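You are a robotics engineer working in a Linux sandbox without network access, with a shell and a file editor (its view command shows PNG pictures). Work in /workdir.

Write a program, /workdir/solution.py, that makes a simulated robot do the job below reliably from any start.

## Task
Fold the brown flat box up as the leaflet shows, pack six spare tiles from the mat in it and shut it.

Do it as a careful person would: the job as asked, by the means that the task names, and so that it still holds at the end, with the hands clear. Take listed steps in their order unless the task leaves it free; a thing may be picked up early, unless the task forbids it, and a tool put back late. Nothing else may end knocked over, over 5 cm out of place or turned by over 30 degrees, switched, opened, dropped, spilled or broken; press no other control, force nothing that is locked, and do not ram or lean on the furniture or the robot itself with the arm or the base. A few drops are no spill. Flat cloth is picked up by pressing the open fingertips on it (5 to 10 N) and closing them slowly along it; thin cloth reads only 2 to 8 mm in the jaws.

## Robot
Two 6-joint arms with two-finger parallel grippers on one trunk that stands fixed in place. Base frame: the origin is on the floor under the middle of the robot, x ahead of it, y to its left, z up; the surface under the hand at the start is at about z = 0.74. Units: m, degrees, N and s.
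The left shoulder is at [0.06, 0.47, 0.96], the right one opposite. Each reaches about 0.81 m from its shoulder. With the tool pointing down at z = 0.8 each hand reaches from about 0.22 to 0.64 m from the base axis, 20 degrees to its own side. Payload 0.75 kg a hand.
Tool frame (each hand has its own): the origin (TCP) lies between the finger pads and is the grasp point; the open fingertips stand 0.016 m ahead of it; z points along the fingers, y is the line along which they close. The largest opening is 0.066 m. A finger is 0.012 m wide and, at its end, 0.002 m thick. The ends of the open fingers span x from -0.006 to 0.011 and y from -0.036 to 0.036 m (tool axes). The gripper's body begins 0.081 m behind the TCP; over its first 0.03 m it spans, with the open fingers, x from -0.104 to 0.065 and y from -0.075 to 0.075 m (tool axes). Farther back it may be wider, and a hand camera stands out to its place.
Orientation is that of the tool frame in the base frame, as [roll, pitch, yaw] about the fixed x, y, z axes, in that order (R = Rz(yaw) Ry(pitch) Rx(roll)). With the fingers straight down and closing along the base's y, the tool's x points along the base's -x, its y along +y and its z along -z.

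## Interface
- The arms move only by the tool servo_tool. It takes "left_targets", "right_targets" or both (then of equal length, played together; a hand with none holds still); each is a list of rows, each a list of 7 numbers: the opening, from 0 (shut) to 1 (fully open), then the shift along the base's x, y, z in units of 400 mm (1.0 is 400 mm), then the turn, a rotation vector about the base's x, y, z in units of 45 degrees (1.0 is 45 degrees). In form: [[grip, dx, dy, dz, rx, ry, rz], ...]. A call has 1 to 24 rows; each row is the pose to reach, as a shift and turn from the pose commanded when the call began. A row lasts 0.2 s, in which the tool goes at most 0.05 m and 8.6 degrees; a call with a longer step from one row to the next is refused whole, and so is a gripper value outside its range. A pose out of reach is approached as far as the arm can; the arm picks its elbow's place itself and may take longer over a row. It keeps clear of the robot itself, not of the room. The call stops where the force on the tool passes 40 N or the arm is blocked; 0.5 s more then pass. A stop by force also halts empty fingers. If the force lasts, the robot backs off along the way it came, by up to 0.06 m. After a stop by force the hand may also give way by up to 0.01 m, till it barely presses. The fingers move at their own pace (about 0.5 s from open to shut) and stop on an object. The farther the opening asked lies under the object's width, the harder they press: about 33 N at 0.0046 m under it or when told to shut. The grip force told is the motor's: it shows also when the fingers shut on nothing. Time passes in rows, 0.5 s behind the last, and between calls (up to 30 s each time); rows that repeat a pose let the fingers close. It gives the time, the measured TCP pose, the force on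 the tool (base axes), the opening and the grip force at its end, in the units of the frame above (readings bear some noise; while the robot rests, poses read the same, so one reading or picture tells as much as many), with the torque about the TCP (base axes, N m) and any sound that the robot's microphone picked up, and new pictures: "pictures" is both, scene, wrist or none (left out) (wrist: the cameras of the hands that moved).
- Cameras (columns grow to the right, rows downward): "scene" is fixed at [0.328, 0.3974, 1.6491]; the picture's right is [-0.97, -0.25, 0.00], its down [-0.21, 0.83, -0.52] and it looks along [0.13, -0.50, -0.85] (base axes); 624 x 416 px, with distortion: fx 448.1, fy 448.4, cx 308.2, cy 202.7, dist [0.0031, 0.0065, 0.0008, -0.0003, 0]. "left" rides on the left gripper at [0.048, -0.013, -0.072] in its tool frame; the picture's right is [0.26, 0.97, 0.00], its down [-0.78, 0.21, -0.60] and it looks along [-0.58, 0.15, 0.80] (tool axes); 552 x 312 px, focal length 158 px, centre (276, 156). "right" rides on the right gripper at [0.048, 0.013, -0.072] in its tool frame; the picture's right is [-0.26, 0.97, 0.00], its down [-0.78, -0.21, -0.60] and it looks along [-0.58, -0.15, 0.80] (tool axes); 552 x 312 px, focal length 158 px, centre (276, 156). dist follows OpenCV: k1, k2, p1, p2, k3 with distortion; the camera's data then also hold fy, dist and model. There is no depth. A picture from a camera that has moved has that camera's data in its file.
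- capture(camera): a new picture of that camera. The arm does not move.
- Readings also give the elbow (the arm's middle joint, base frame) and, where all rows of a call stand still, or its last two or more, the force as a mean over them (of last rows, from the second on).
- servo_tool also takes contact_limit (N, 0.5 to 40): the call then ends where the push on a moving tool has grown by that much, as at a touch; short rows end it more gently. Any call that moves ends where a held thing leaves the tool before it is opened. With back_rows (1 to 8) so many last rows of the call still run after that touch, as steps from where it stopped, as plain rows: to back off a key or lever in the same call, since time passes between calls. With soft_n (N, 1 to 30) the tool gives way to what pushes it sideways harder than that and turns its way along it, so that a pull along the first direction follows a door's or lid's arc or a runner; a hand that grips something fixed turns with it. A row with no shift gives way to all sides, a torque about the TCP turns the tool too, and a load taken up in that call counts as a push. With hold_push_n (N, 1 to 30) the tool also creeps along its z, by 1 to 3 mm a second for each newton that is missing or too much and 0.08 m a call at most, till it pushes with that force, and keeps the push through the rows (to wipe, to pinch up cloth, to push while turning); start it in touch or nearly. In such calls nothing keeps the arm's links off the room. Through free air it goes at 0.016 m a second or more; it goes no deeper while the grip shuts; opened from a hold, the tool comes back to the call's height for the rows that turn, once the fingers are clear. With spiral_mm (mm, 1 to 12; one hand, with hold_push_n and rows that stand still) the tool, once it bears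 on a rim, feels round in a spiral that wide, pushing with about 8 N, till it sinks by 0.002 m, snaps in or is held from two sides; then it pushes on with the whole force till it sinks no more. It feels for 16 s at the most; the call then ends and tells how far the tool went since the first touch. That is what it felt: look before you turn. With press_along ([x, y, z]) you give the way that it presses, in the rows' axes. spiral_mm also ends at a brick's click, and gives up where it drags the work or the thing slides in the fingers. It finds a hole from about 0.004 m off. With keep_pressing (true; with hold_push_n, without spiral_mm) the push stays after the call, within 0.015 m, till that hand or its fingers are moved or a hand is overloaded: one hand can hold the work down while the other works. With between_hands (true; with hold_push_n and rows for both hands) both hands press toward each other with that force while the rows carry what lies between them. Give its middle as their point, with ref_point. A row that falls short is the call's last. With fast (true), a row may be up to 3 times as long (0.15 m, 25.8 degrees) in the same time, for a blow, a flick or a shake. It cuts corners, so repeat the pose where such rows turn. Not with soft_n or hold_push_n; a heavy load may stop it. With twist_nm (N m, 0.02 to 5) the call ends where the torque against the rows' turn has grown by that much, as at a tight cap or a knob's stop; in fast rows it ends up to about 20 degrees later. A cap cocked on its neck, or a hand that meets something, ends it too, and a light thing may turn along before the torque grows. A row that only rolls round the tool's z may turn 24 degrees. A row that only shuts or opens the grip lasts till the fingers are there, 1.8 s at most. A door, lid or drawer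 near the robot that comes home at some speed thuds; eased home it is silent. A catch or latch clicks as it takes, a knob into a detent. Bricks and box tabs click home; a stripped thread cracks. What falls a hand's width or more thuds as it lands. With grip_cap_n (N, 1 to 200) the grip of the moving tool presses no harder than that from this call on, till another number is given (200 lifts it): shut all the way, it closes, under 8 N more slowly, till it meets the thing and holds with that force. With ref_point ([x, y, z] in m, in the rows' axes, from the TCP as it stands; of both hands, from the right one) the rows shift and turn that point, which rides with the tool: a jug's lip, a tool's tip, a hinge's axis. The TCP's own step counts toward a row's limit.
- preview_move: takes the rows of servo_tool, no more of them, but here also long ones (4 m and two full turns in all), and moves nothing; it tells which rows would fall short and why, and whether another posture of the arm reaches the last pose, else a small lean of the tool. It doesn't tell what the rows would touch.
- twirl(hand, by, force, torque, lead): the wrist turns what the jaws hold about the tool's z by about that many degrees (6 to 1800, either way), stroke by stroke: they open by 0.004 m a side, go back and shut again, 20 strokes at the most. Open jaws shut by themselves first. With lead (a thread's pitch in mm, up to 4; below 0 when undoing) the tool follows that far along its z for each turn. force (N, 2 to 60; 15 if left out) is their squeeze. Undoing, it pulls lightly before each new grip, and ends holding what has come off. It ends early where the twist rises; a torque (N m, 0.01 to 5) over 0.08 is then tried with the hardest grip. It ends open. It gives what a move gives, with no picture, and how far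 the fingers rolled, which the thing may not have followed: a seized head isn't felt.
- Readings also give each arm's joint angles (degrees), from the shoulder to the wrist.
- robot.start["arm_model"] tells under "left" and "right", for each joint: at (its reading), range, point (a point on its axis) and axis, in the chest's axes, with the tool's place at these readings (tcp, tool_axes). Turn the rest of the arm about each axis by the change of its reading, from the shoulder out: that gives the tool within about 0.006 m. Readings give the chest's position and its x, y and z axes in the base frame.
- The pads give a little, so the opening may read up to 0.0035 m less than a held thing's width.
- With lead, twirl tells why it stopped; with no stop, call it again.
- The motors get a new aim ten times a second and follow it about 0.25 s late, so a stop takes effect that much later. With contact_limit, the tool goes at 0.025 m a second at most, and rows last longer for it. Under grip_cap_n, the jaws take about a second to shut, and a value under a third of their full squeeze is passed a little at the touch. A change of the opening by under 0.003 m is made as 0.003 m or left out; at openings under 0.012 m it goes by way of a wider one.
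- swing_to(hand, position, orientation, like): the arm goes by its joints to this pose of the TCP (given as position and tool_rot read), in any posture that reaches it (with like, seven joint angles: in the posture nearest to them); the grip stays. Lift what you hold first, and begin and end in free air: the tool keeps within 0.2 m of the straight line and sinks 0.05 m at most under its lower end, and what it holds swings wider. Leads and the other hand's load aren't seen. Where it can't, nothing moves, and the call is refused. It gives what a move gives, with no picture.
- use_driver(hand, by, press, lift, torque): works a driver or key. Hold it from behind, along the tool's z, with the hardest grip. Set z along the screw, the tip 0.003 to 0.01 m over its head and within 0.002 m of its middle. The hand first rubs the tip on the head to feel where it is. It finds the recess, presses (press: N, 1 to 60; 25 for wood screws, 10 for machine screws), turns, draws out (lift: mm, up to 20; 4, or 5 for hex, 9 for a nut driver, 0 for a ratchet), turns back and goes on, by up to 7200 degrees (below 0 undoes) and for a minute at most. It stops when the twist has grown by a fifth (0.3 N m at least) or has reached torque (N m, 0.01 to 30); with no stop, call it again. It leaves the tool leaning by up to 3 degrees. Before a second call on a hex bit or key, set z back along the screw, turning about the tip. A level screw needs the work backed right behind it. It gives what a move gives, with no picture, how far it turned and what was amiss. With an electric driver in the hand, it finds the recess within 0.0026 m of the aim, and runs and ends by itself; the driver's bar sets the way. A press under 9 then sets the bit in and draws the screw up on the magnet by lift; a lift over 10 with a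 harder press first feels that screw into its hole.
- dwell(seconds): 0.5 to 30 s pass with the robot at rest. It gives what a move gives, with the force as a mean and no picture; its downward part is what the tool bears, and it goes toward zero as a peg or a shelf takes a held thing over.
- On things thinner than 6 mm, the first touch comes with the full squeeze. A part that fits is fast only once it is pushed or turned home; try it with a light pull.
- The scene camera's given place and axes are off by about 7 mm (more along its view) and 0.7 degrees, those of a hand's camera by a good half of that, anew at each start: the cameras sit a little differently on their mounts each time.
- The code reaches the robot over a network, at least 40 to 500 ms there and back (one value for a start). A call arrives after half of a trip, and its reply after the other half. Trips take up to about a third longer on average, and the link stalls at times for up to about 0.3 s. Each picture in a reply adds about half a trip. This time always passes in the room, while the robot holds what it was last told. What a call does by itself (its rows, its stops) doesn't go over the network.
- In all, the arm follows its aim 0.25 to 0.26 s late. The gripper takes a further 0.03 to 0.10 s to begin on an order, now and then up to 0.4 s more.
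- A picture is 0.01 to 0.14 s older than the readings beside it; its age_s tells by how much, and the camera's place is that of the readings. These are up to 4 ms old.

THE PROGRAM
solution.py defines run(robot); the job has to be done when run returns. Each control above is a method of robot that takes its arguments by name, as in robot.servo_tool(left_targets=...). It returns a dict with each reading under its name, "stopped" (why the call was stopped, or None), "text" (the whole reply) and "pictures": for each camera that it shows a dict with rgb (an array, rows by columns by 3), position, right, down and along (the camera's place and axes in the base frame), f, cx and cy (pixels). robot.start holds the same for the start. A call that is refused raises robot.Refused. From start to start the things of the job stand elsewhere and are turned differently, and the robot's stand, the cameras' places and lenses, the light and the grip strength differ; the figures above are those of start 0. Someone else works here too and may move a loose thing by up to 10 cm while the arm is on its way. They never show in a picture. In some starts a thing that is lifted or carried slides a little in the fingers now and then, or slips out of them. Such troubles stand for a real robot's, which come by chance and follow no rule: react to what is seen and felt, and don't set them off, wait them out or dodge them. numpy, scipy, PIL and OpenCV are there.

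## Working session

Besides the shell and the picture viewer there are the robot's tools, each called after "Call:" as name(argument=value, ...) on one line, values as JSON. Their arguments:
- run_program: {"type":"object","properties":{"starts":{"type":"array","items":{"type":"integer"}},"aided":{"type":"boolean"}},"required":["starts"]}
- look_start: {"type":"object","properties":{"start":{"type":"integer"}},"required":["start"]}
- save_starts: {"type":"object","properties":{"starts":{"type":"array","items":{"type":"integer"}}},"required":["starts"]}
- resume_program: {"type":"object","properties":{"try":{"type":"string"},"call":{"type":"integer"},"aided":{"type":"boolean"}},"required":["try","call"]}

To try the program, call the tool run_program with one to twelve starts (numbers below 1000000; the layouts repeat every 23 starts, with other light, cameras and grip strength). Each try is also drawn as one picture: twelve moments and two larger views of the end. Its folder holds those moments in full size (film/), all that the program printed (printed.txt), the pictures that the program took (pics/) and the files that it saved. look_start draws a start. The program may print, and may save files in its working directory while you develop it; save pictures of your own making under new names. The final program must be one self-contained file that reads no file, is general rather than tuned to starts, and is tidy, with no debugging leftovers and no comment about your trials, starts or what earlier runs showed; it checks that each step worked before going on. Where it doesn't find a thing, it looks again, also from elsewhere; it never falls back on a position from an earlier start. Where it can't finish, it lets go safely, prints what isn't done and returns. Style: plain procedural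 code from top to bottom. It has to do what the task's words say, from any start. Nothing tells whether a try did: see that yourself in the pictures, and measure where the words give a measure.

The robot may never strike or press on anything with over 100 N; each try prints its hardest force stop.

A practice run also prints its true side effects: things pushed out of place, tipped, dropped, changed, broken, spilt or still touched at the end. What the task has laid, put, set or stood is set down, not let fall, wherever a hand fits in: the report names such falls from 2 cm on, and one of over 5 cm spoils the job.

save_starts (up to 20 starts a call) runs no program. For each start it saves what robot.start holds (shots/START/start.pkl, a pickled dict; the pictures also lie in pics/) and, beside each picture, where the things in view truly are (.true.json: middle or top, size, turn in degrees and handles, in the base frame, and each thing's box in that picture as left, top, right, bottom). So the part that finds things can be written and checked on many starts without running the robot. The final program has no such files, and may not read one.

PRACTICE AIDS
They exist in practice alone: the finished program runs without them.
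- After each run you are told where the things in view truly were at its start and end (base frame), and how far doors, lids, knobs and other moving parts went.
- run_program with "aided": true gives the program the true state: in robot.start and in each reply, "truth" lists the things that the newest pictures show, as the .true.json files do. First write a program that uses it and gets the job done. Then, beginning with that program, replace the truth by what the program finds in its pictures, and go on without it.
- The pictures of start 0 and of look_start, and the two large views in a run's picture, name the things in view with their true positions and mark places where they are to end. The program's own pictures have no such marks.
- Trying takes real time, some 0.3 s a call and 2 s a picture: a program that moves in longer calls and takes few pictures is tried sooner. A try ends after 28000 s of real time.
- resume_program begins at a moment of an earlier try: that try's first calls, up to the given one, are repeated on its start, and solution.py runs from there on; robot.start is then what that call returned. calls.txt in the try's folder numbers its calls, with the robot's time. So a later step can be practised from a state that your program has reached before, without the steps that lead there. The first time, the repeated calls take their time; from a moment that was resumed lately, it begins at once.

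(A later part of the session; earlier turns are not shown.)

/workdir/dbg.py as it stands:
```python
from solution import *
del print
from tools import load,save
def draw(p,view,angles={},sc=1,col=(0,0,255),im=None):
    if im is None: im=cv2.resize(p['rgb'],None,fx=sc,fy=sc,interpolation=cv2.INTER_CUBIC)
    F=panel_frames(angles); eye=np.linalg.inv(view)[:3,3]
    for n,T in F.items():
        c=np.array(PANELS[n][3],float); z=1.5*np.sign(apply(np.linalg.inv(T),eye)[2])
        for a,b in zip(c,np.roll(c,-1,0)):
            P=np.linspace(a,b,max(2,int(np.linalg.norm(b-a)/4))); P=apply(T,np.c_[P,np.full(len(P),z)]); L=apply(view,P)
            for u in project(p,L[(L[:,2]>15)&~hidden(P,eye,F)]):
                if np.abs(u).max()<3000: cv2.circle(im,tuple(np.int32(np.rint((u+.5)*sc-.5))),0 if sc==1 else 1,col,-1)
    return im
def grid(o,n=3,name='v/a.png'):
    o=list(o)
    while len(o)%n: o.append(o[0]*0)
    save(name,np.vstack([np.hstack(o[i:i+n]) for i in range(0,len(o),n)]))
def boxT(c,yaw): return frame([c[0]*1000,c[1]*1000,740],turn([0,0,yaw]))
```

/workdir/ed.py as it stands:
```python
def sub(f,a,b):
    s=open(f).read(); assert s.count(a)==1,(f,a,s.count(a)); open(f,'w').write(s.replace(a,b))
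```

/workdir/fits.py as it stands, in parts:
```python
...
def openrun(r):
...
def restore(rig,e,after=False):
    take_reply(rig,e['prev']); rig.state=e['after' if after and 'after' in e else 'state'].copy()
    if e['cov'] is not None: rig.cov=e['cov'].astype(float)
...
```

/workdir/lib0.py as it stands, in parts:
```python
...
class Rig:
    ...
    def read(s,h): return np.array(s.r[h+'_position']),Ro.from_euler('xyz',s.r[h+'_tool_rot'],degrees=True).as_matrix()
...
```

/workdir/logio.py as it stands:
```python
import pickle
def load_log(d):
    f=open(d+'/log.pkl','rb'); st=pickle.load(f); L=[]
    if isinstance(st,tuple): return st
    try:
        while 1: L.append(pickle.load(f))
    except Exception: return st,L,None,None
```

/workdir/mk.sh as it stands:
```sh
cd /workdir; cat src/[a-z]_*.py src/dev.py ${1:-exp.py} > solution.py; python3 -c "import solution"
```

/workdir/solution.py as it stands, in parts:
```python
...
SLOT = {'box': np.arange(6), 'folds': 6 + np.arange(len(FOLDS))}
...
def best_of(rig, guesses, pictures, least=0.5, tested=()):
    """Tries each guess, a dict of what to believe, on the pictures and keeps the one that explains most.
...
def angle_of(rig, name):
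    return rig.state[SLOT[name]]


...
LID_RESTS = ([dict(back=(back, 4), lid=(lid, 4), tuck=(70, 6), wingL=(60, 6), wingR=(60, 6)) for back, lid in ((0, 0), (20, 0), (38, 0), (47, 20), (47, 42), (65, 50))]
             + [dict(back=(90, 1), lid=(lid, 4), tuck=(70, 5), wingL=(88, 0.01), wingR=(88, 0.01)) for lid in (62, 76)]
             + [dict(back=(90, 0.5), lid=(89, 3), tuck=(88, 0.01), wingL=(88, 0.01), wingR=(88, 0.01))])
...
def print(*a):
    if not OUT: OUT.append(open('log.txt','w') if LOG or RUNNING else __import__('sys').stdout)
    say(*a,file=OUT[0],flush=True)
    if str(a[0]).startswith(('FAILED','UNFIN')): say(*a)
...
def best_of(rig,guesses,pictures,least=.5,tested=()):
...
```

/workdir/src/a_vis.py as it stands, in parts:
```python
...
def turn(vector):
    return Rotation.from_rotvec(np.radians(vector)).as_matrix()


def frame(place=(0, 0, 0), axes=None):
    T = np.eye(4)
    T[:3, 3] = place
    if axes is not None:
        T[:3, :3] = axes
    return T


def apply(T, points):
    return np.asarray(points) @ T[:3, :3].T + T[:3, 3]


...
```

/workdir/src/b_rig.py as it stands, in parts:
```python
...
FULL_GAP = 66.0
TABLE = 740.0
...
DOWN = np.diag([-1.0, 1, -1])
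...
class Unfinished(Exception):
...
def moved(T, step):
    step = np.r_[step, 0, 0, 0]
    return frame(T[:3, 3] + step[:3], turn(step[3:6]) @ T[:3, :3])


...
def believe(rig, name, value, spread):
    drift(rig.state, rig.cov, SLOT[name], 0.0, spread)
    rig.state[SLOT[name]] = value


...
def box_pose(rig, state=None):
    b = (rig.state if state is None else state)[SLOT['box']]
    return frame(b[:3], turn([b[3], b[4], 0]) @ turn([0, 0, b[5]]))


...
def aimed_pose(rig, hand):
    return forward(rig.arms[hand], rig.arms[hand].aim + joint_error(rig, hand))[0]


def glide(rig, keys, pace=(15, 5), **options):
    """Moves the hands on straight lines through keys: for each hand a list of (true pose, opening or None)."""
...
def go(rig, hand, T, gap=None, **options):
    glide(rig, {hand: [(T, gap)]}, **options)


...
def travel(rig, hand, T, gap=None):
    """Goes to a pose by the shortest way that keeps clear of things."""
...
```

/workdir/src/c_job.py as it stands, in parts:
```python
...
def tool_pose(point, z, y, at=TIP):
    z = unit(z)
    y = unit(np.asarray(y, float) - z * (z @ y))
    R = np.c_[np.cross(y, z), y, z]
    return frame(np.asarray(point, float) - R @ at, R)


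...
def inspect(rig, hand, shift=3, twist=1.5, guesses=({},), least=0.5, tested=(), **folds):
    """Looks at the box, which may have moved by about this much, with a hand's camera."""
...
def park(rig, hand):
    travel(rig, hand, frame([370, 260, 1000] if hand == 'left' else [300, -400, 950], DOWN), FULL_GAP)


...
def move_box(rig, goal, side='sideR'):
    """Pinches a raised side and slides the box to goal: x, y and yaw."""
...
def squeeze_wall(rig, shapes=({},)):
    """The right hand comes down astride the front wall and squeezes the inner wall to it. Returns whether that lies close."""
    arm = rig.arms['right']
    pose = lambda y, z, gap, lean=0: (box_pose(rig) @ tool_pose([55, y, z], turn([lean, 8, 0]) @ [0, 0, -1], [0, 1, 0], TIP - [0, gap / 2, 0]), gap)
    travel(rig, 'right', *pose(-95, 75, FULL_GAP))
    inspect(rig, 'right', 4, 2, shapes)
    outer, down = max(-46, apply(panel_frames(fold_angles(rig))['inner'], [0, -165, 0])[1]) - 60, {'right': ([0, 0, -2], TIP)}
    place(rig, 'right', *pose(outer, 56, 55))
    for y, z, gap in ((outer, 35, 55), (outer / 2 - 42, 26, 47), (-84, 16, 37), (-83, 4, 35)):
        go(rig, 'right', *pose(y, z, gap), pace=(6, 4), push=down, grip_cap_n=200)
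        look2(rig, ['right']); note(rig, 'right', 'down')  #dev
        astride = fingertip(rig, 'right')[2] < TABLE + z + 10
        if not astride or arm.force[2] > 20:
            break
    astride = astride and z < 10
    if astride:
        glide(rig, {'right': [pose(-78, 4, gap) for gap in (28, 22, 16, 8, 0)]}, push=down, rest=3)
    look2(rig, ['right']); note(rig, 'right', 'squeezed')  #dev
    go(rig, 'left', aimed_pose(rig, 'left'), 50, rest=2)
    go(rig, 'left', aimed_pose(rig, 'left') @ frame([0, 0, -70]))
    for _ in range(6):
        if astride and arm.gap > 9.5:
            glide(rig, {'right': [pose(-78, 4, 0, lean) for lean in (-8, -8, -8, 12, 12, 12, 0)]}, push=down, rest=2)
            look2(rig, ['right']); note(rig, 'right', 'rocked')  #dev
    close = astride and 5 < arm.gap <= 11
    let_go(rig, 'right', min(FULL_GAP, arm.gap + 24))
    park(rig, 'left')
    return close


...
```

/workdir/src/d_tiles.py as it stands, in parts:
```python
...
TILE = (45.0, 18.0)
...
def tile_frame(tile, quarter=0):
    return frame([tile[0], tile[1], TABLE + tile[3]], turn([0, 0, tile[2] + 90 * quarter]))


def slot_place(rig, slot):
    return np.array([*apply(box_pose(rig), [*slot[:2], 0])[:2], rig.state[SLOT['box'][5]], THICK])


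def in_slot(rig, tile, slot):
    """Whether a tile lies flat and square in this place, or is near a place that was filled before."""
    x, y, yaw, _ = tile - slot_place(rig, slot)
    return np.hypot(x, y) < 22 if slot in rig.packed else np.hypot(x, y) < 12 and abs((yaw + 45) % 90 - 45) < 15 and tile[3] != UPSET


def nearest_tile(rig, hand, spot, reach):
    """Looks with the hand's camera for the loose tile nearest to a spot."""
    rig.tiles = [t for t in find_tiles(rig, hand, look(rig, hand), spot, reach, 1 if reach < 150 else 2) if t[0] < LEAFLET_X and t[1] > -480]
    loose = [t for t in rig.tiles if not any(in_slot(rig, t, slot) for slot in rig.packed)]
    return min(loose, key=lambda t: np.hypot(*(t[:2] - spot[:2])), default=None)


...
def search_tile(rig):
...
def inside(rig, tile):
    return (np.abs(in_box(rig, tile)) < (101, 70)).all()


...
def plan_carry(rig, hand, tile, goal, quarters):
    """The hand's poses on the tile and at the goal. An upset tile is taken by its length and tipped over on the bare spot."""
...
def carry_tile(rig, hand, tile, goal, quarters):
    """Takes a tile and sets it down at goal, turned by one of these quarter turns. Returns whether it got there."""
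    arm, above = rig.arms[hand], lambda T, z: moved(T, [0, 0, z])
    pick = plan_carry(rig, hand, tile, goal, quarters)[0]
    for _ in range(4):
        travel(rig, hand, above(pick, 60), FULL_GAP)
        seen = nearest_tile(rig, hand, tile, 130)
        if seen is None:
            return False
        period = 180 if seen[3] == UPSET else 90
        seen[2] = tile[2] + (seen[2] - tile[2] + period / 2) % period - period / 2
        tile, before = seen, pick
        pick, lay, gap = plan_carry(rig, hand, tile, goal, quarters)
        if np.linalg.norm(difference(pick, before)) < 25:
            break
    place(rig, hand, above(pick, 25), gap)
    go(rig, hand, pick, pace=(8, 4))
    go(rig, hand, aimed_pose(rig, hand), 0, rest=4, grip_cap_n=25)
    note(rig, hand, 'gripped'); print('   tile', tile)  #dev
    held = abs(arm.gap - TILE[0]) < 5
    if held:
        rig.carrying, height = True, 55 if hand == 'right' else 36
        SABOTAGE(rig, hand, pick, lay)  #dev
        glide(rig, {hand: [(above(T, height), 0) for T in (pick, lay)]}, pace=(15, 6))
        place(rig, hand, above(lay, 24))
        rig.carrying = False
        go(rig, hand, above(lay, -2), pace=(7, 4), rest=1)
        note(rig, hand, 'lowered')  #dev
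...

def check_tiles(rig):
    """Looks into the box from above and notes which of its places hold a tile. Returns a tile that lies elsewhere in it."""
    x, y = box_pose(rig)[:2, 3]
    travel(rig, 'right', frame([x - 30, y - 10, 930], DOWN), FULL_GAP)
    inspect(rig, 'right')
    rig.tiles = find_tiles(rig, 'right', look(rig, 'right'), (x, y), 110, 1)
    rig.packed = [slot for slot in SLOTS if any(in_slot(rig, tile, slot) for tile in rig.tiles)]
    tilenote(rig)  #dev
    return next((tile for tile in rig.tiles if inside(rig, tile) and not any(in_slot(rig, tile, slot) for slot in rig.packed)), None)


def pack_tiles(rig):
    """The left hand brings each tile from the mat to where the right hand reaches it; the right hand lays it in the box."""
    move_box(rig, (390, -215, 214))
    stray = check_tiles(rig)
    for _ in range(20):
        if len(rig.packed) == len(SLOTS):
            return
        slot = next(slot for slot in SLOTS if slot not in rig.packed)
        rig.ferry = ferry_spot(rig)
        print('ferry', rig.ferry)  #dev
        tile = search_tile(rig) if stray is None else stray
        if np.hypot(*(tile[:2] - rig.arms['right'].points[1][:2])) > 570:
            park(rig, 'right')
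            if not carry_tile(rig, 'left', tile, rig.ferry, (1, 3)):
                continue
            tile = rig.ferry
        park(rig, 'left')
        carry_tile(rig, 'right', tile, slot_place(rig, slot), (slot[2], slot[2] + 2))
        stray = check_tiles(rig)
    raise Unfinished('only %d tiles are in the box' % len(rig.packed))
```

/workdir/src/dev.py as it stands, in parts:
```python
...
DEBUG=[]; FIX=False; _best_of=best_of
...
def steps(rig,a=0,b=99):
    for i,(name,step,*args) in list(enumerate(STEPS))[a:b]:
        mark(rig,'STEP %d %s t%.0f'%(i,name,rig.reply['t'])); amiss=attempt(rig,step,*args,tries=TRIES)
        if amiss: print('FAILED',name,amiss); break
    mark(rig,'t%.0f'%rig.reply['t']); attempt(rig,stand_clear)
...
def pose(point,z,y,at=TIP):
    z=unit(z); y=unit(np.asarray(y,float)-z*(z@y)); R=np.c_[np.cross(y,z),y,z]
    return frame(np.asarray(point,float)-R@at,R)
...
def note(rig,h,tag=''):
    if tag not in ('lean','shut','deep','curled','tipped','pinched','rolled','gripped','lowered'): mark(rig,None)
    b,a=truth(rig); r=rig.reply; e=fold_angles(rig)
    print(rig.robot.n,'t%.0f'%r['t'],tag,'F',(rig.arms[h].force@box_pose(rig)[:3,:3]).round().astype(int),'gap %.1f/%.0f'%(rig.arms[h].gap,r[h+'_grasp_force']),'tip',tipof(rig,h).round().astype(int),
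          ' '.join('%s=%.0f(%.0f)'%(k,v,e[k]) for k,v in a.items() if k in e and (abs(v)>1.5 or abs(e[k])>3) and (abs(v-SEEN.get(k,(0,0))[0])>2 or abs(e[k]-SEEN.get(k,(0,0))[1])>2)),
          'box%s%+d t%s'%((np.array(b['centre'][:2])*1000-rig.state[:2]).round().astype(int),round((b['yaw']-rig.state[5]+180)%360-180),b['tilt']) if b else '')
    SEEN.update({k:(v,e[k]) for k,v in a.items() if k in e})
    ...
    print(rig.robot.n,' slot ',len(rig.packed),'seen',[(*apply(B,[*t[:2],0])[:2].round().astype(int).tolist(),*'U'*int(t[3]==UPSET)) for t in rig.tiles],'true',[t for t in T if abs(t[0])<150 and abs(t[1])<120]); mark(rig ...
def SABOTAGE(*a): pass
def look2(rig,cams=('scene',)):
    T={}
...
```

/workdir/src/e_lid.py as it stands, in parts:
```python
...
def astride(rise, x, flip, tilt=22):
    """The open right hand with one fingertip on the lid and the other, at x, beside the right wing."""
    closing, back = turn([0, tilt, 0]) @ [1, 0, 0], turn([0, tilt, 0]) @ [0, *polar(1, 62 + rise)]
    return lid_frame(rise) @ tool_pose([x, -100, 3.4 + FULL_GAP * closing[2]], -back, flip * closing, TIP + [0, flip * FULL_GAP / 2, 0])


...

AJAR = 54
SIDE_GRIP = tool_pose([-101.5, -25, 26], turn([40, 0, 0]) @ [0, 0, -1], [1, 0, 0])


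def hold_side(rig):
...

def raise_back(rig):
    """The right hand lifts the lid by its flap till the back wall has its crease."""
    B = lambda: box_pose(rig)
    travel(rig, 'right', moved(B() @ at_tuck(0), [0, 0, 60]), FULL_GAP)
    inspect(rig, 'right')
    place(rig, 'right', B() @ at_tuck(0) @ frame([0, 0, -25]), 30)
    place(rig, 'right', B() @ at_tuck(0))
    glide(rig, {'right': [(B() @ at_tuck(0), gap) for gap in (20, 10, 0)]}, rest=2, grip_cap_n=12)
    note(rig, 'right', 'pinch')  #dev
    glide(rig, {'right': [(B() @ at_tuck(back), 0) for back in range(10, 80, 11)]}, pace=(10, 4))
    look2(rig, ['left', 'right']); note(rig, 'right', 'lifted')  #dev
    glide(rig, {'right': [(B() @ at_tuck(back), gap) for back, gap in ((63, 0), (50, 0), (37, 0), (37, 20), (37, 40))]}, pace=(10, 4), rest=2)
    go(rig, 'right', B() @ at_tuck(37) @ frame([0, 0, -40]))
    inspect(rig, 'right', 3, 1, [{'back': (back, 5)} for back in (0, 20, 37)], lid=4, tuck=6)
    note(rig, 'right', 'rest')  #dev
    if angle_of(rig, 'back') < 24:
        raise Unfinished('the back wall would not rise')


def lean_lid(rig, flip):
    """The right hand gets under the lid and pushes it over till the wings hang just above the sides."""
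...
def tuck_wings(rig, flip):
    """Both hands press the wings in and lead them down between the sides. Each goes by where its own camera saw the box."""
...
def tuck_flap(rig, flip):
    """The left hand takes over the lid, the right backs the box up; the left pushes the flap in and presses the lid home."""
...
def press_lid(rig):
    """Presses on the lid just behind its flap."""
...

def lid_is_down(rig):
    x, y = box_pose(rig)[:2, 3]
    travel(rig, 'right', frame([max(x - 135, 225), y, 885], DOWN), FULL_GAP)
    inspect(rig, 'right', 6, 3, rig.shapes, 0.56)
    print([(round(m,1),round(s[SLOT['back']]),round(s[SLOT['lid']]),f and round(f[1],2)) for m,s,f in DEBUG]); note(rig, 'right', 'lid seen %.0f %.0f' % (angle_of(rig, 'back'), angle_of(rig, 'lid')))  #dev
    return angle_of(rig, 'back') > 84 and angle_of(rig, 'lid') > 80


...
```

```bash
cd /workdir && nproc && cat > t19.py <<'E'
from fits import *
import solution,re
from multiprocessing import Pool
def one(d):
    out=[]
    run=d[5:]; txt=open(d+'/log.txt').read(); ns=[int(n) for n in re.findall(r'^(\d+) t\d+ lid seen',txt,re.M)]
    if not ns: return ''
    rig,L=openrun(run); rig.robot=None
    for e in L:
        if e['n'] in ns and e.get('fit'):
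            (cam,p),=e['r']['pictures'].items(); s='%s %d true %.0f/%.0f'%(run,e['n'],e['truth'][1].get('back',-1),e['truth'][1].get('lid',-1))
            for least,tested in ((.5,('back','lid','tuck','wingL','wingR')),(.56,('back','lid','tuck','wingL','wingR')),(.5,('lid','tuck','wingL','wingR'))):
                restore(rig,e); t=best_of(rig,LID_RESTS,{cam:p},least,tested)
                sh=max([m for m,st,c in t if st[SLOT['back']]>84 and st[SLOT['lid']]>75],default=-99); mid=max([m for m,st,c in t if st[SLOT['back']]>84 and st[SLOT['lid']]<=75],default=-99); op=max([m for m,st,c in t if st[SLOT['back']]<=84],default=-99)
                s+=' | %.0f/%.0f sh%.0f mid%.0f op%.0f'%(angle_of(rig,'back'),angle_of(rig,'lid'),sh,mid,op)
            out.append(s)
    return '\n'.join(out)
for s in Pool(3).map(one,sorted(glob.glob('runs/09[014]_*'))): print(s)
E
time python3 t19.py
```

```text
2
090_start47 1067 true 0/-1 | 3/-2 sh20 mid8 op33 | 3/-2 sh17 mid5 op28 | 3/-2 sh20 mid8 op33
090_start47 1183 true -1/93 | 90/88 sh20 mid3 op7 | 90/88 sh16 mid0 op0 | 90/88 sh20 mid3 op11
090_start47 1190 true -1/93 | 90/89 sh14 mid2 op5 | 90/89 sh11 mid-99 op-99 | 90/89 sh14 mid3 op10

090_start59 1082 true 90/92 | 91/87 sh12 mid2 op2 | 91/87 sh8 mid0 op-99 | 91/87 sh12 mid2 op7
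090_start59 1087 true 90/92 | 90/87 sh12 mid-0 op4 | 90/87 sh8 mid-3 op-2 | 90/87 sh12 mid-0 op9
091_start48 1088 true 89/93 | 90/86 sh12 mid-1 op-3 | 90/86 sh9 mid-3 op-99 | 90/86 sh12 mid-1 op2
091_start48 1095 true 89/94 | 90/87 sh16 mid-1 op-1 | 90/87 sh13 mid-4 op-99 | 90/87 sh16 mid-1 op4
091_start49 1047 true 90/93 | 91/86 sh17 mid5 op2 | 91/86 sh13 mid1 op-99 | 91/86 sh17 mid5 op8
091_start49 1054 true 90/93 | 91/87 sh20 mid7 op3 | 91/87 sh15 mid4 op-99 | 91/87 sh20 mid7 op8
091_start77 1123 true -1/92 | 91/88 sh16 mid1 op10 | 90/89 sh13 mid-2 op4 | 91/88 sh16 mid1 op16
091_start77 1131 true -1/92 | 90/88 sh19 mid-1 op7 | 90/88 sh16 mid-3 op1 | 90/88 sh19 mid-1 op12
094_start50 1218 true -1/93 | 91/85 sh18 mid6 op4 | 90/87 sh14 mid3 op-99 | 91/85 sh18 mid6 op9
094_start50 1226 true -1/93 | 90/87 sh19 mid8 op2 | 90/87 sh15 mid5 op-99 | 90/87 sh19 mid8 op7
094_start56 1163 true 89/93 | 90/87 sh13 mid0 op1 | 90/87 sh10 mid-2 op-99 | 90/87 sh13 mid0 op6
094_start56 1169 true 89/94 | 90/88 sh14 mid3 op3 | 90/88 sh11 mid0 op-99 | 90/88 sh14 mid3 op7
094_start57 1081 true 24/-1 | 29/-2 sh12 mid8 op32 | 29/-2 sh9 mid6 op26 | 29/-2 sh12 mid8 op32
094_start57 1184 true -1/93 | 90/89 sh17 mid1 op-99 | 90/89 sh14 mid-2 op-99 | 90/89 sh17 mid1 op-99
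094_start57 1191 true -1/93 | 90/87 sh17 mid4 op6 | 90/87 sh14 mid1 op0 | 90/87 sh17 mid4 op11
094_start58 1502 true 90/80 | 91/78 sh14 mid6 op-99 | 91/78 sh11 mid2 op-99 | 91/78 sh14 mid6 op-99
094_start58 1521 true 89/81 | 90/84 sh12 mid9 op9 | 90/84 sh9 mid5 op-99 | 48/44 sh12 mid9 op15
094_start58 1539 true 89/81 | 90/79 sh21 mid6 op6 | 90/79 sh17 mid3 op-99 | 90/79 sh21 mid6 op12
094_start58 1558 true 88/82 | 91/82 sh19 mid3 op2 | 94/79 sh14 mid-1 op-99 | 91/82 sh19 mid3 op8
094_start58 1578 true 88/82 | 90/80 sh18 mid3 op-99 | 90/80 sh14 mid-1 op-99 | 90/80 sh18 mid3 op-99
094_start58 1600 true 88/82 | 92/80 sh19 mid2 op-99 | 92/80 sh14 mid-99 op-99 | 92/80 sh20 mid2 op-99
094_start58 1608 true 88/83 | 92/81 sh19 mid4 op-99 | 92/81 sh14 mid-1 op-99 | 92/81 sh20 mid4 op-99
094_start60 1317 true -1/93 | 90/87 sh10 mid-1 op-99 | 90/87 sh7 mid-99 op-99 | 90/87 sh10 mid-1 op-99
094_start60 1323 true -1/93 | 90/87 sh11 mid3 op-99 | 90/87 sh8 mid0 op-99 | 90/87 sh11 mid3 op-99
094_start63 1124 true 90/92 | 90/86 sh11 mid-0 op2 | 90/86 sh8 mid-2 op-99 | 90/86 sh11 mid-0 op7
094_start63 1131 true 90/93 | 90/85 sh12 mid1 op3 | 90/85 sh9 mid-2 op-99 | 90/85 sh12 mid1 op8
094_start65 1082 true 18/-1 | 26/4 sh11 mid10 op29 | 26/4 sh8 mid7 op24 | 26/4 sh11 mid10 op29
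094_start65 1183 true 90/93 | 90/86 sh19 mid6 op10 | 90/86 sh15 mid4 op4 | 90/86 sh19 mid6 op15
094_start65 1189 true 90/93 | 91/87 sh14 mid6 op13 | 91/87 sh11 mid4 op6 | 41/38 sh14 mid6 op18
094_start65 1210 true -1/93 | 90/87 sh16 mid7 op11 | 90/87 sh13 mid4 op4 | 52/22 sh16 mid7 op16
094_start65 1232 true -1/92 | 90/89 sh17 mid3 op5 | 90/89 sh13 mid1 op-1 | 90/89 sh17 mid3 op11
094_start65 1239 true -1/92 | 90/89 sh14 mid4 op8 | 90/89 sh11 mid2 op2 | 90/89 sh14 mid4 op14
094_start65 1259 true -1/92 | 90/88 sh12 mid2 op4 | 90/88 sh8 mid-1 op-99 | 90/88 sh12 mid2 op9
094_start65 1264 true -1/92 | 91/89 sh16 mid4 op10 | 91/89 sh13 mid1 op3 | 91/89 sh16 mid4 op15
094_start65 1284 true -1/93 | 90/89 sh14 mid-0 op6 | 90/89 sh11 mid-2 op-0 | 90/89 sh14 mid-0 op12
094_start65 1290 true -1/93 | 89/87 sh15 mid6 op10 | 89/87 sh12 mid3 op3 | 46/50 sh15 mid6 op15
094_start68 1061 true -1/93 | 91/87 sh20 mid0 op3 | 91/87 sh16 mid-3 op-99 | 91/87 sh20 mid0 op8
094_start68 1067 true -1/93 | 91/86 sh19 mid3 op4 | 91/86 sh15 mid-1 op-99 | 91/86 sh19 mid3 op10
real	3m9.344s
user	6m12.158s
sys	0m1.919s
```

```bash
cd /workdir && cp -r src src_bak_094 && cat ed.py && python3 - <<'E'
from ed import sub
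f='src/e_lid.py'
a=open(f).read()
i=a.index('def lid_is_down')
a=a[:i]+'''def see_lid(rig):
    """Looks at the box from the front. Returns the lid's angle if the back wall stands upright, else 0."""
    x, y = box_pose(rig)[:2, 3]
    travel(rig, 'right', frame([max(x - 135, 225), y, 885], DOWN), FULL_GAP)
    inspect(rig, 'right', 6, 3, LID_RESTS, 0.56, ('back', 'lid', 'tuck', 'wingL', 'wingR'))
    print([(round(float(m),1),round(s[SLOT['back']]),round(s[SLOT['lid']]),f and round(f[1],2)) for m,s,f in DEBUG]); note(rig, 'right', 'lid seen %.0f %.0f' % (angle_of(rig, 'back'), angle_of(rig, 'lid')))  #dev
    return angle_of(rig, 'lid') if angle_of(rig, 'back') > 84 else 0


def lower_lid(rig):
    """Brings the open lid down so far that its wings are between the sides."""
    move_box(rig, (352, -168, 222))
    hold_side(rig)
    rig.shapes = LID_RESTS
    if lid_lift(rig) < LIFTED:
        raise_back(rig)
    lean_lid(rig, -1)
    tuck_wings(rig, -1)


def shut_lid(rig):
    for _ in range(5):
        park(rig, 'left')
        lid = see_lid(rig) if rig.shapes == LID_RESTS else 0
        if lid > 77:
            press_lid(rig)
            if see_lid(rig) > 83:
                return
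            continue
        if lid > 55:
            travel(rig, 'right', box_pose(rig) @ astride(45, 106, -1, 18), FULL_GAP)
            glide(rig, {'right': [(box_pose(rig) @ astride(rise, 106, -1, 18), FULL_GAP) for rise in (32, 19)]}, pace=(5, 4))
            believe(rig, 'lid', 69, 3)
        else:
            lower_lid(rig)
            SABOTAGE2(rig)  #dev
        tuck_flap(rig, -1)
    raise Unfinished('the lid would not stay shut')
'''
open(f,'w').write(a)
sub(f,"AJAR = 54\n","AJAR = 54\nLIFTED = 18\n")
sub(f,'''def raise_back(rig):''','''def lid_lift(rig):
    """By about how many degrees the open lid's far edge is off the table."""
    return angle_of(rig, 'back') + 0.7 * angle_of(rig, 'lid')


def raise_back(rig):''')
sub(f,"    if angle_of(rig, 'back') < 24:\n        raise Unf","    if lid_lift(rig) < LIFTED:\n        raise Unf")

f='src/c_job.py'
sub(f,"pose = lambda y, z, gap, lean=0: (box_pose(rig) @ tool_pose([55, y, z], turn([lean, 8, 0]) @","pose = lambda y, z, gap, lean=(0, 8): (box_pose(rig) @ tool_pose([55, y, z], turn([*lean, 0]) @")
sub(f,"pose(-78, 4, 0, lean) for lean in","pose(-78, 4, 0, (lean, -1)) for lean in")

f='src/d_tiles.py'
sub(f,'''    pick = plan_carry(rig, hand, tile, goal, quarters)[0]
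    for _ in range(4):
        travel(rig, hand, above(pick, 60), FULL_GAP)
        seen = nearest_tile(rig, hand, tile, 130)
        if seen is None:
''','''    pick, lay, gap = plan_carry(rig, hand, tile, goal, quarters)
    for _ in range(4):
        travel(rig, hand, above(pick, 60), FULL_GAP)
        seen = nearest_tile(rig, hand, tile, 130)
        if inside(rig, tile) and (seen is None or np.hypot(*(seen - tile)[:2]) > 25):
            break
        if seen is None:
''')
sub(f,'''def check_tiles(rig):
    """Looks into the box from above and notes which of its places hold a tile. Returns a tile that lies elsewhere in it."""''','''def clears_lid(rig, tile):
    """Whether a tile in the box leaves room for the lid's wings and flap and for the back wall."""
    corners = apply(np.linalg.inv(box_pose(rig)) @ tile_frame(tile), TILE[0] / 2 * np.array([(1, 1, 0), (1, -1, 0), (-1, 1, 0), (-1, -1, 0)]))
    return (np.abs(corners[:, :2] - (0, 10)) < (90, 66)).all()


def check_tiles(rig):
    """Looks into the box from above and notes which of its places hold a tile. Returns the tiles that lie elsewhere in it."""''')
sub(f,"if any(in_slot(rig, tile, slot) for tile in rig.tiles)]","if any(in_slot(rig, tile, slot) and clears_lid(rig, tile) for tile in rig.tiles)]")
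sub(f,"    return next((tile for tile in rig.tiles if inside(rig, tile) and not any(in_slot(rig, tile, slot) for slot in rig.packed)), None)","    return [tile for tile in rig.tiles if inside(rig, tile) and not any(in_slot(rig, tile, slot) for slot in rig.packed)]")
sub(f,"    stray = check_tiles(rig)\n    for _","    strays = check_tiles(rig)\n    for _")
sub(f,"        tile = search_tile(rig) if stray is None else stray\n","        tile = min(strays, key=lambda tile: np.hypot(*(tile - slot_place(rig, slot))[:2])) if strays else search_tile(rig)\n")
sub(f,"        stray = check_tiles(rig)\n    raise","        strays = check_tiles(rig)\n    raise")
sub('src/dev.py',"def SABOTAGE(*a): pass","def SABOTAGE(*a): pass\ndef SABOTAGE2(*a): pass")
E
sed -n '/^def pack_tiles/,$p' src/d_tiles.py
```

```text
def sub(f,a,b):
    s=open(f).read(); assert s.count(a)==1,(f,a,s.count(a)); open(f,'w').write(s.replace(a,b))
def pack_tiles(rig):
    """The left hand brings each tile from the mat to where the right hand reaches it; the right hand lays it in the box."""
    move_box(rig, (390, -215, 214))
    strays = check_tiles(rig)
    for _ in range(20):
        if len(rig.packed) == len(SLOTS):
            return
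        slot = next(slot for slot in SLOTS if slot not in rig.packed)
        rig.ferry = ferry_spot(rig)
        print('ferry', rig.ferry)  #dev
        tile = min(strays, key=lambda tile: np.hypot(*(tile - slot_place(rig, slot))[:2])) if strays else search_tile(rig)
        if np.hypot(*(tile[:2] - rig.arms['right'].points[1][:2])) > 570:
            park(rig, 'right')
            if not carry_tile(rig, 'left', tile, rig.ferry, (1, 3)):
                continue
            tile = rig.ferry
        park(rig, 'left')
        carry_tile(rig, 'right', tile, slot_place(rig, slot), (slot[2], slot[2] + 2))
        strays = check_tiles(rig)
    raise Unfinished('only %d tiles are in the box' % len(rig.packed))
```

```bash
cd /workdir && cat > exp.py <<'E'
import os
START=int(os.getcwd().split('start')[-1]) if 'start' in os.getcwd() else 0
TRIES=6
PLAN={109:[None,None,None,(10,-52),None,(40,5),None]}.get(START,[])
LIDSAB=[1] if START in (95,100) else []
def SABOTAGE(rig,hand,pick,lay):
    if hand=='left' or not PLAN or lay[2,3]>TABLE+32: return
    s=PLAN.pop(0); print('SABOTAGE',s)
    if s is None: return
    T=lay.copy(); T[:2,3]=apply(box_pose(rig),[*s,0])[:2]
    glide(rig,{hand:[(moved(U,[0,0,55]),0) for U in (pick,T)]})
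    rig.carrying=False
    go(rig,hand,aimed_pose(rig,hand),66,rest=3); go(rig,hand,moved(aimed_pose(rig,hand),[0,0,40]))
    raise Unfinished('sabotage')
def SABOTAGE2(rig):
    if LIDSAB:
        LIDSAB.pop(); raise Unfinished('sabotage lid')
def experiment(rig):
    steps(rig)
E
sh mk.sh
```

```text
(no output)
```

Call:
run_program(starts=[92,98,101,104,107,108,110,112,113,95,100,109], aided=true)

```text
start 92: the program ran to its end; ended at 1650 s after 1023 calls; force stops 0; side effects: none; picture: runs/095_start92/film.png
truly, at the start (base frame, m): brown flat box middle [0.436, -0.271, 0.741], turned 171.0 degrees; spare tile middle [0.39, 0.055, 0.757], turned -7.0 degrees; brown flat box inside top [0.436, -0.273, 0.743], turned 171.0 degrees; spare tile middle [0.473, 0.04, 0.757], turned -17.0 degrees; spare tile middle [0.489, 0.123, 0.757], turned -4.0 degrees; spare tile middle [0.505, 0.207, 0.757], turned -16.0 degrees; spare tile middle [0.406, 0.139, 0.757], turned -9.0 degrees; spare tile middle [0.422, 0.222, 0.757], turned -14.0 degrees; brown flat box right front ear middle [0.33, -0.156, 0.741], turned to -0.0 degrees (shut 90.0, open 0.0); brown flat box right side middle [0.315, -0.252, 0.741], turned to 0.0 degrees (shut 90.0, open 0.0); mat middle [0.448, 0.131, 0.744], turned -11.0 degrees; brown flat box wall top middle [0.455, -0.152, 0.741], turned to -0.0 degrees (shut 90.0, open 0.0); brown flat box front wall middle [0.451, -0.177, 0.741], turned to -0.0 degrees (shut 90.0, open 0.0); brown flat box inner wall middle [0.459, -0.128, 0.741], turned to 0.0 degrees (shut 90.0, open 0.0); brown flat box right back ear middle [0.3, -0.346, 0.741], turned to 0.0 degrees (shut 90.0, open 0.0); brown flat box back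 wall middle [0.421, -0.366, 0.741], turned to -0.0 degrees (shut 90.0, open 0.0)
truly, at the end (base frame, m): brown flat box inside top [0.349, -0.164, 0.743], turned -142.0 degrees; brown flat box right lid wing middle [0.273, -0.225, 0.765], turned to 87.5 degrees (shut 90.0, open 0.0); brown flat box right side middle [0.268, -0.225, 0.763], turned to 89.5 degrees (shut 90.0, open 0.0); brown flat box back wall middle [0.393, -0.222, 0.763], turned to 89.6 degrees (shut 90.0, open 0.0); brown flat box lid middle [0.351, -0.167, 0.781], turned to 93.2 degrees (shut 90.0, open 0.0); mat middle [0.448, 0.131, 0.744], turned -11.0 degrees; brown flat box wall top middle [0.305, -0.106, 0.784], turned to 90.8 degrees (shut 90.0, open 0.0); brown flat box lid flap middle [0.309, -0.112, 0.761], turned to 86.9 degrees (shut 90.0, open 0.0); brown flat box inner wall middle [0.307, -0.109, 0.763], turned to 88.3 degrees (shut 90.0, open 0.0); brown flat box front wall middle [0.303, -0.104, 0.763], turned to 89.3 degrees (shut 90.0, open 0.0); brown flat box left side middle [0.429, -0.101, 0.763], turned to 89.4 degrees (shut 90.0, open 0.0)
truly, parts that move: brown flat box right front ear turns from 90 (shut) to 0 (open) degrees: -0 at the start, -27.9 to 157.3 on the way, 89.5 at the end; brown flat box right side turns from 90 (shut) to 0 (open) degrees: 0 at the start, 0 to 146.8 on the way, 89.5 at the end; brown flat box wall top turns from 90 (shut) to 0 (open) degrees: -0 at the start, -0.2 to 109.1 on the way, 90.8 at the end; brown flat box front wall turns from 90 (shut) to 0 (open) degrees: -0 at the start, -2 to 91.1 on the way, 89.3 at the end; brown flat box inner wall turns from 90 (shut) to 0 (open) degrees: 0 at the start, -5.2 to 108.3 on the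 way, 88.3 at the end; brown flat box right back ear turns from 90 (shut) to 0 (open) degrees: 0 at the start, -27.9 to 158.9 on the way, 89.5 at the end; brown flat box back wall turns from 90 (shut) to 0 (open) degrees: -0 at the start, -0.8 to 90.6 on the way, 89.6 at the end; brown flat box lid turns from 90 (shut) to 0 (open) degrees: -0 at the start, -0 to 93.2 on the way, 93.2 at the end

start 98: the program ran to its end; ended at 1887 s after 1098 calls; force stops 0; side effects: none; picture: runs/095_start98/film.png
truly, at the start (base frame, m): brown flat box middle [0.364, -0.171, 0.741], turned 168.0 degrees; spare tile middle [0.436, 0.248, 0.757], turned 176.0 degrees; brown flat box inside top [0.363, -0.172, 0.743], turned 168.0 degrees; spare tile middle [0.424, 0.164, 0.757], turned 174.0 degrees; spare tile middle [0.341, 0.176, 0.757], turned 179.0 degrees; spare tile middle [0.328, 0.092, 0.757], turned 167.0 degrees; spare tile middle [0.353, 0.26, 0.757], turned 166.0 degrees; spare tile middle [0.411, 0.08, 0.757], turned 169.0 degrees; mat middle [0.382, 0.17, 0.744], turned 172.0 degrees; brown flat box right front ear middle [0.263, -0.05, 0.741], turned to -0.0 degrees (shut 90.0, open 0.0); brown flat box wall top middle [0.388, -0.053, 0.741], turned to -0.0 degrees (shut 90.0, open 0.0); brown flat box front wall middle [0.383, -0.077, 0.741], turned to -0.0 degrees (shut 90.0, open 0.0); brown flat box inner wall middle [0.393, -0.029, 0.741], turned to 0.0 degrees (shut 90.0, open 0.0); brown flat box right side middle [0.243, -0.146, 0.741], turned to 0.0 degrees (shut 90.0, open 0.0); brown flat box right back ear middle [0.224, -0.239, 0.741], turned to 0.0 degrees (shut 90.0, open 0.0); brown flat box left front ear middle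 [0.504, -0.1, 0.741], turned to -0.0 degrees (shut 90.0, open 0.0)
truly, at the end (base frame, m): brown flat box inside top [0.341, -0.176, 0.743], turned -138.0 degrees; brown flat box right lid wing middle [0.269, -0.242, 0.765], turned to 87.5 degrees (shut 90.0, open 0.0); brown flat box right side middle [0.263, -0.242, 0.763], turned to 89.4 degrees (shut 90.0, open 0.0); brown flat box back wall middle [0.389, -0.23, 0.763], turned to 89.5 degrees (shut 90.0, open 0.0); mat middle [0.382, 0.17, 0.744], turned 172.0 degrees; brown flat box lid middle [0.343, -0.178, 0.781], turned to 93.2 degrees (shut 90.0, open 0.0); brown flat box wall top middle [0.292, -0.121, 0.784], turned to 91.6 degrees (shut 90.0, open 0.0); brown flat box lid flap middle [0.297, -0.127, 0.761], turned to 86.8 degrees (shut 90.0, open 0.0); brown flat box inner wall middle [0.295, -0.124, 0.763], turned to 87.4 degrees (shut 90.0, open 0.0); brown flat box front wall middle [0.29, -0.119, 0.763], turned to 89.3 degrees (shut 90.0, open 0.0); brown flat box left side middle [0.415, -0.107, 0.763], turned to 89.4 degrees (shut 90.0, open 0.0)
truly, parts that move: brown flat box right front ear turns from 90 (shut) to 0 (open) degrees: -0 at the start, -14.7 to 157.2 on the way, 89.5 at the end; brown flat box wall top turns from 90 (shut) to 0 (open) degrees: -0 at the start, -0.2 to 109.8 on the way, 91.6 at the end; brown flat box front wall turns from 90 (shut) to 0 (open) degrees: -0 at the start, -0.7 to 91 on the way, 89.3 at the end; brown flat box inner wall turns from 90 (shut) to 0 (open) degrees: 0 at the start, -4.9 to 106.1 on the way, 87.4 at the end; brown flat box right side turns from 90 (shut) to 0 (open) degrees: 0 at the start, 0 to 141.5 on the way, 89.4 at the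 end; brown flat box right back ear turns from 90 (shut) to 0 (open) degrees: 0 at the start, -14.6 to 158.9 on the way, 89.5 at the end; brown flat box left front ear turns from 90 (shut) to 0 (open) degrees: -0 at the start, -8.4 to 156 on the way, 89.5 at the end; brown flat box back wall turns from 90 (shut) to 0 (open) degrees: -0 at the start, -0.6 to 90.6 on the way, 89.5 at the end

start 101: the program ran to its end; ended at 1787 s after 1049 calls; force stops 0; side effects: none; picture: runs/095_start101/film.png
truly, at the start (base frame, m): brown flat box middle [0.426, -0.253, 0.741], turned 145.0 degrees; spare tile middle [0.383, 0.163, 0.757], turned -45.0 degrees; brown flat box inside top [0.425, -0.255, 0.743], turned 145.0 degrees; spare tile middle [0.441, 0.101, 0.757], turned -40.0 degrees; spare tile middle [0.321, 0.104, 0.757], turned -43.0 degrees; spare tile middle [0.503, 0.16, 0.757], turned -52.0 degrees; spare tile middle [0.445, 0.221, 0.757], turned -50.0 degrees; spare tile middle [0.379, 0.043, 0.757], turned -53.0 degrees; brown flat box right front ear middle [0.381, -0.103, 0.741], turned to -0.0 degrees (shut 90.0, open 0.0); brown flat box right side middle [0.325, -0.183, 0.741], turned to 0.0 degrees (shut 90.0, open 0.0); brown flat box front wall middle [0.481, -0.175, 0.741], turned to -0.0 degrees (shut 90.0, open 0.0); brown flat box wall top middle [0.495, -0.154, 0.741], turned to -0.0 degrees (shut 90.0, open 0.0); brown flat box inner wall middle [0.509, -0.134, 0.741], turned to 0.0 degrees (shut 90.0, open 0.0); brown flat box right back ear middle [0.271, -0.262, 0.741], turned to 0.0 degrees (shut 90.0, open 0.0); brown flat box back wall middle [0.372, -0.332, 0.741], turned to -0.0 degrees (shut 90.0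, open 0.0); brown flat box left front ear middle [0.583, -0.243, 0.741], turned to -0.0 degrees (shut 90.0, open 0.0)
truly, at the end (base frame, m): brown flat box inside top [0.347, -0.169, 0.743], turned -140.0 degrees; brown flat box right lid wing middle [0.273, -0.232, 0.765], turned to 87.4 degrees (shut 90.0, open 0.0); brown flat box right side middle [0.268, -0.233, 0.763], turned to 89.4 degrees (shut 90.0, open 0.0); brown flat box back wall middle [0.393, -0.224, 0.763], turned to 90.0 degrees (shut 90.0, open 0.0); brown flat box lid middle [0.349, -0.171, 0.781], turned to 92.7 degrees (shut 90.0, open 0.0); mat middle [0.412, 0.132, 0.744], turned -47.0 degrees; brown flat box wall top middle [0.3, -0.113, 0.784], turned to 91.9 degrees (shut 90.0, open 0.0); brown flat box inner wall middle [0.303, -0.116, 0.763], turned to 87.2 degrees (shut 90.0, open 0.0); brown flat box front wall middle [0.298, -0.11, 0.763], turned to 89.3 degrees (shut 90.0, open 0.0); brown flat box left side middle [0.424, -0.102, 0.763], turned to 89.4 degrees (shut 90.0, open 0.0)
truly, parts that move: brown flat box right front ear turns from 90 (shut) to 0 (open) degrees: -0 at the start, -8.9 to 158.3 on the way, 89.5 at the end; brown flat box right side turns from 90 (shut) to 0 (open) degrees: 0 at the start, 0 to 139 on the way, 89.4 at the end; brown flat box front wall turns from 90 (shut) to 0 (open) degrees: -0 at the start, -1 to 90.3 on the way, 89.3 at the end; brown flat box wall top turns from 90 (shut) to 0 (open) degrees: -0 at the start, -0.2 to 111.9 on the way, 91.9 at the end; brown flat box inner wall turns from 90 (shut) to 0 (open) degrees: 0 at the start, -5 to 105.4 on the way, 87.2 at the end; brown flat box right back ear turns from 90 (shut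) to 0 (open) degrees: 0 at the start, -8.9 to 157.9 on the way, 89.6 at the end; brown flat box back wall turns from 90 (shut) to 0 (open) degrees: -0 at the start, -0.6 to 90.6 on the way, 90 at the end; brown flat box left front ear turns from 90 (shut) to 0 (open) degrees: -0 at the start, -8 to 156.8 on the way, 89.5 at the end

start 104: the program ran to its end; ended at 1808 s after 1143 calls; force stops 0; side effects: none; picture: runs/095_start104/film.png
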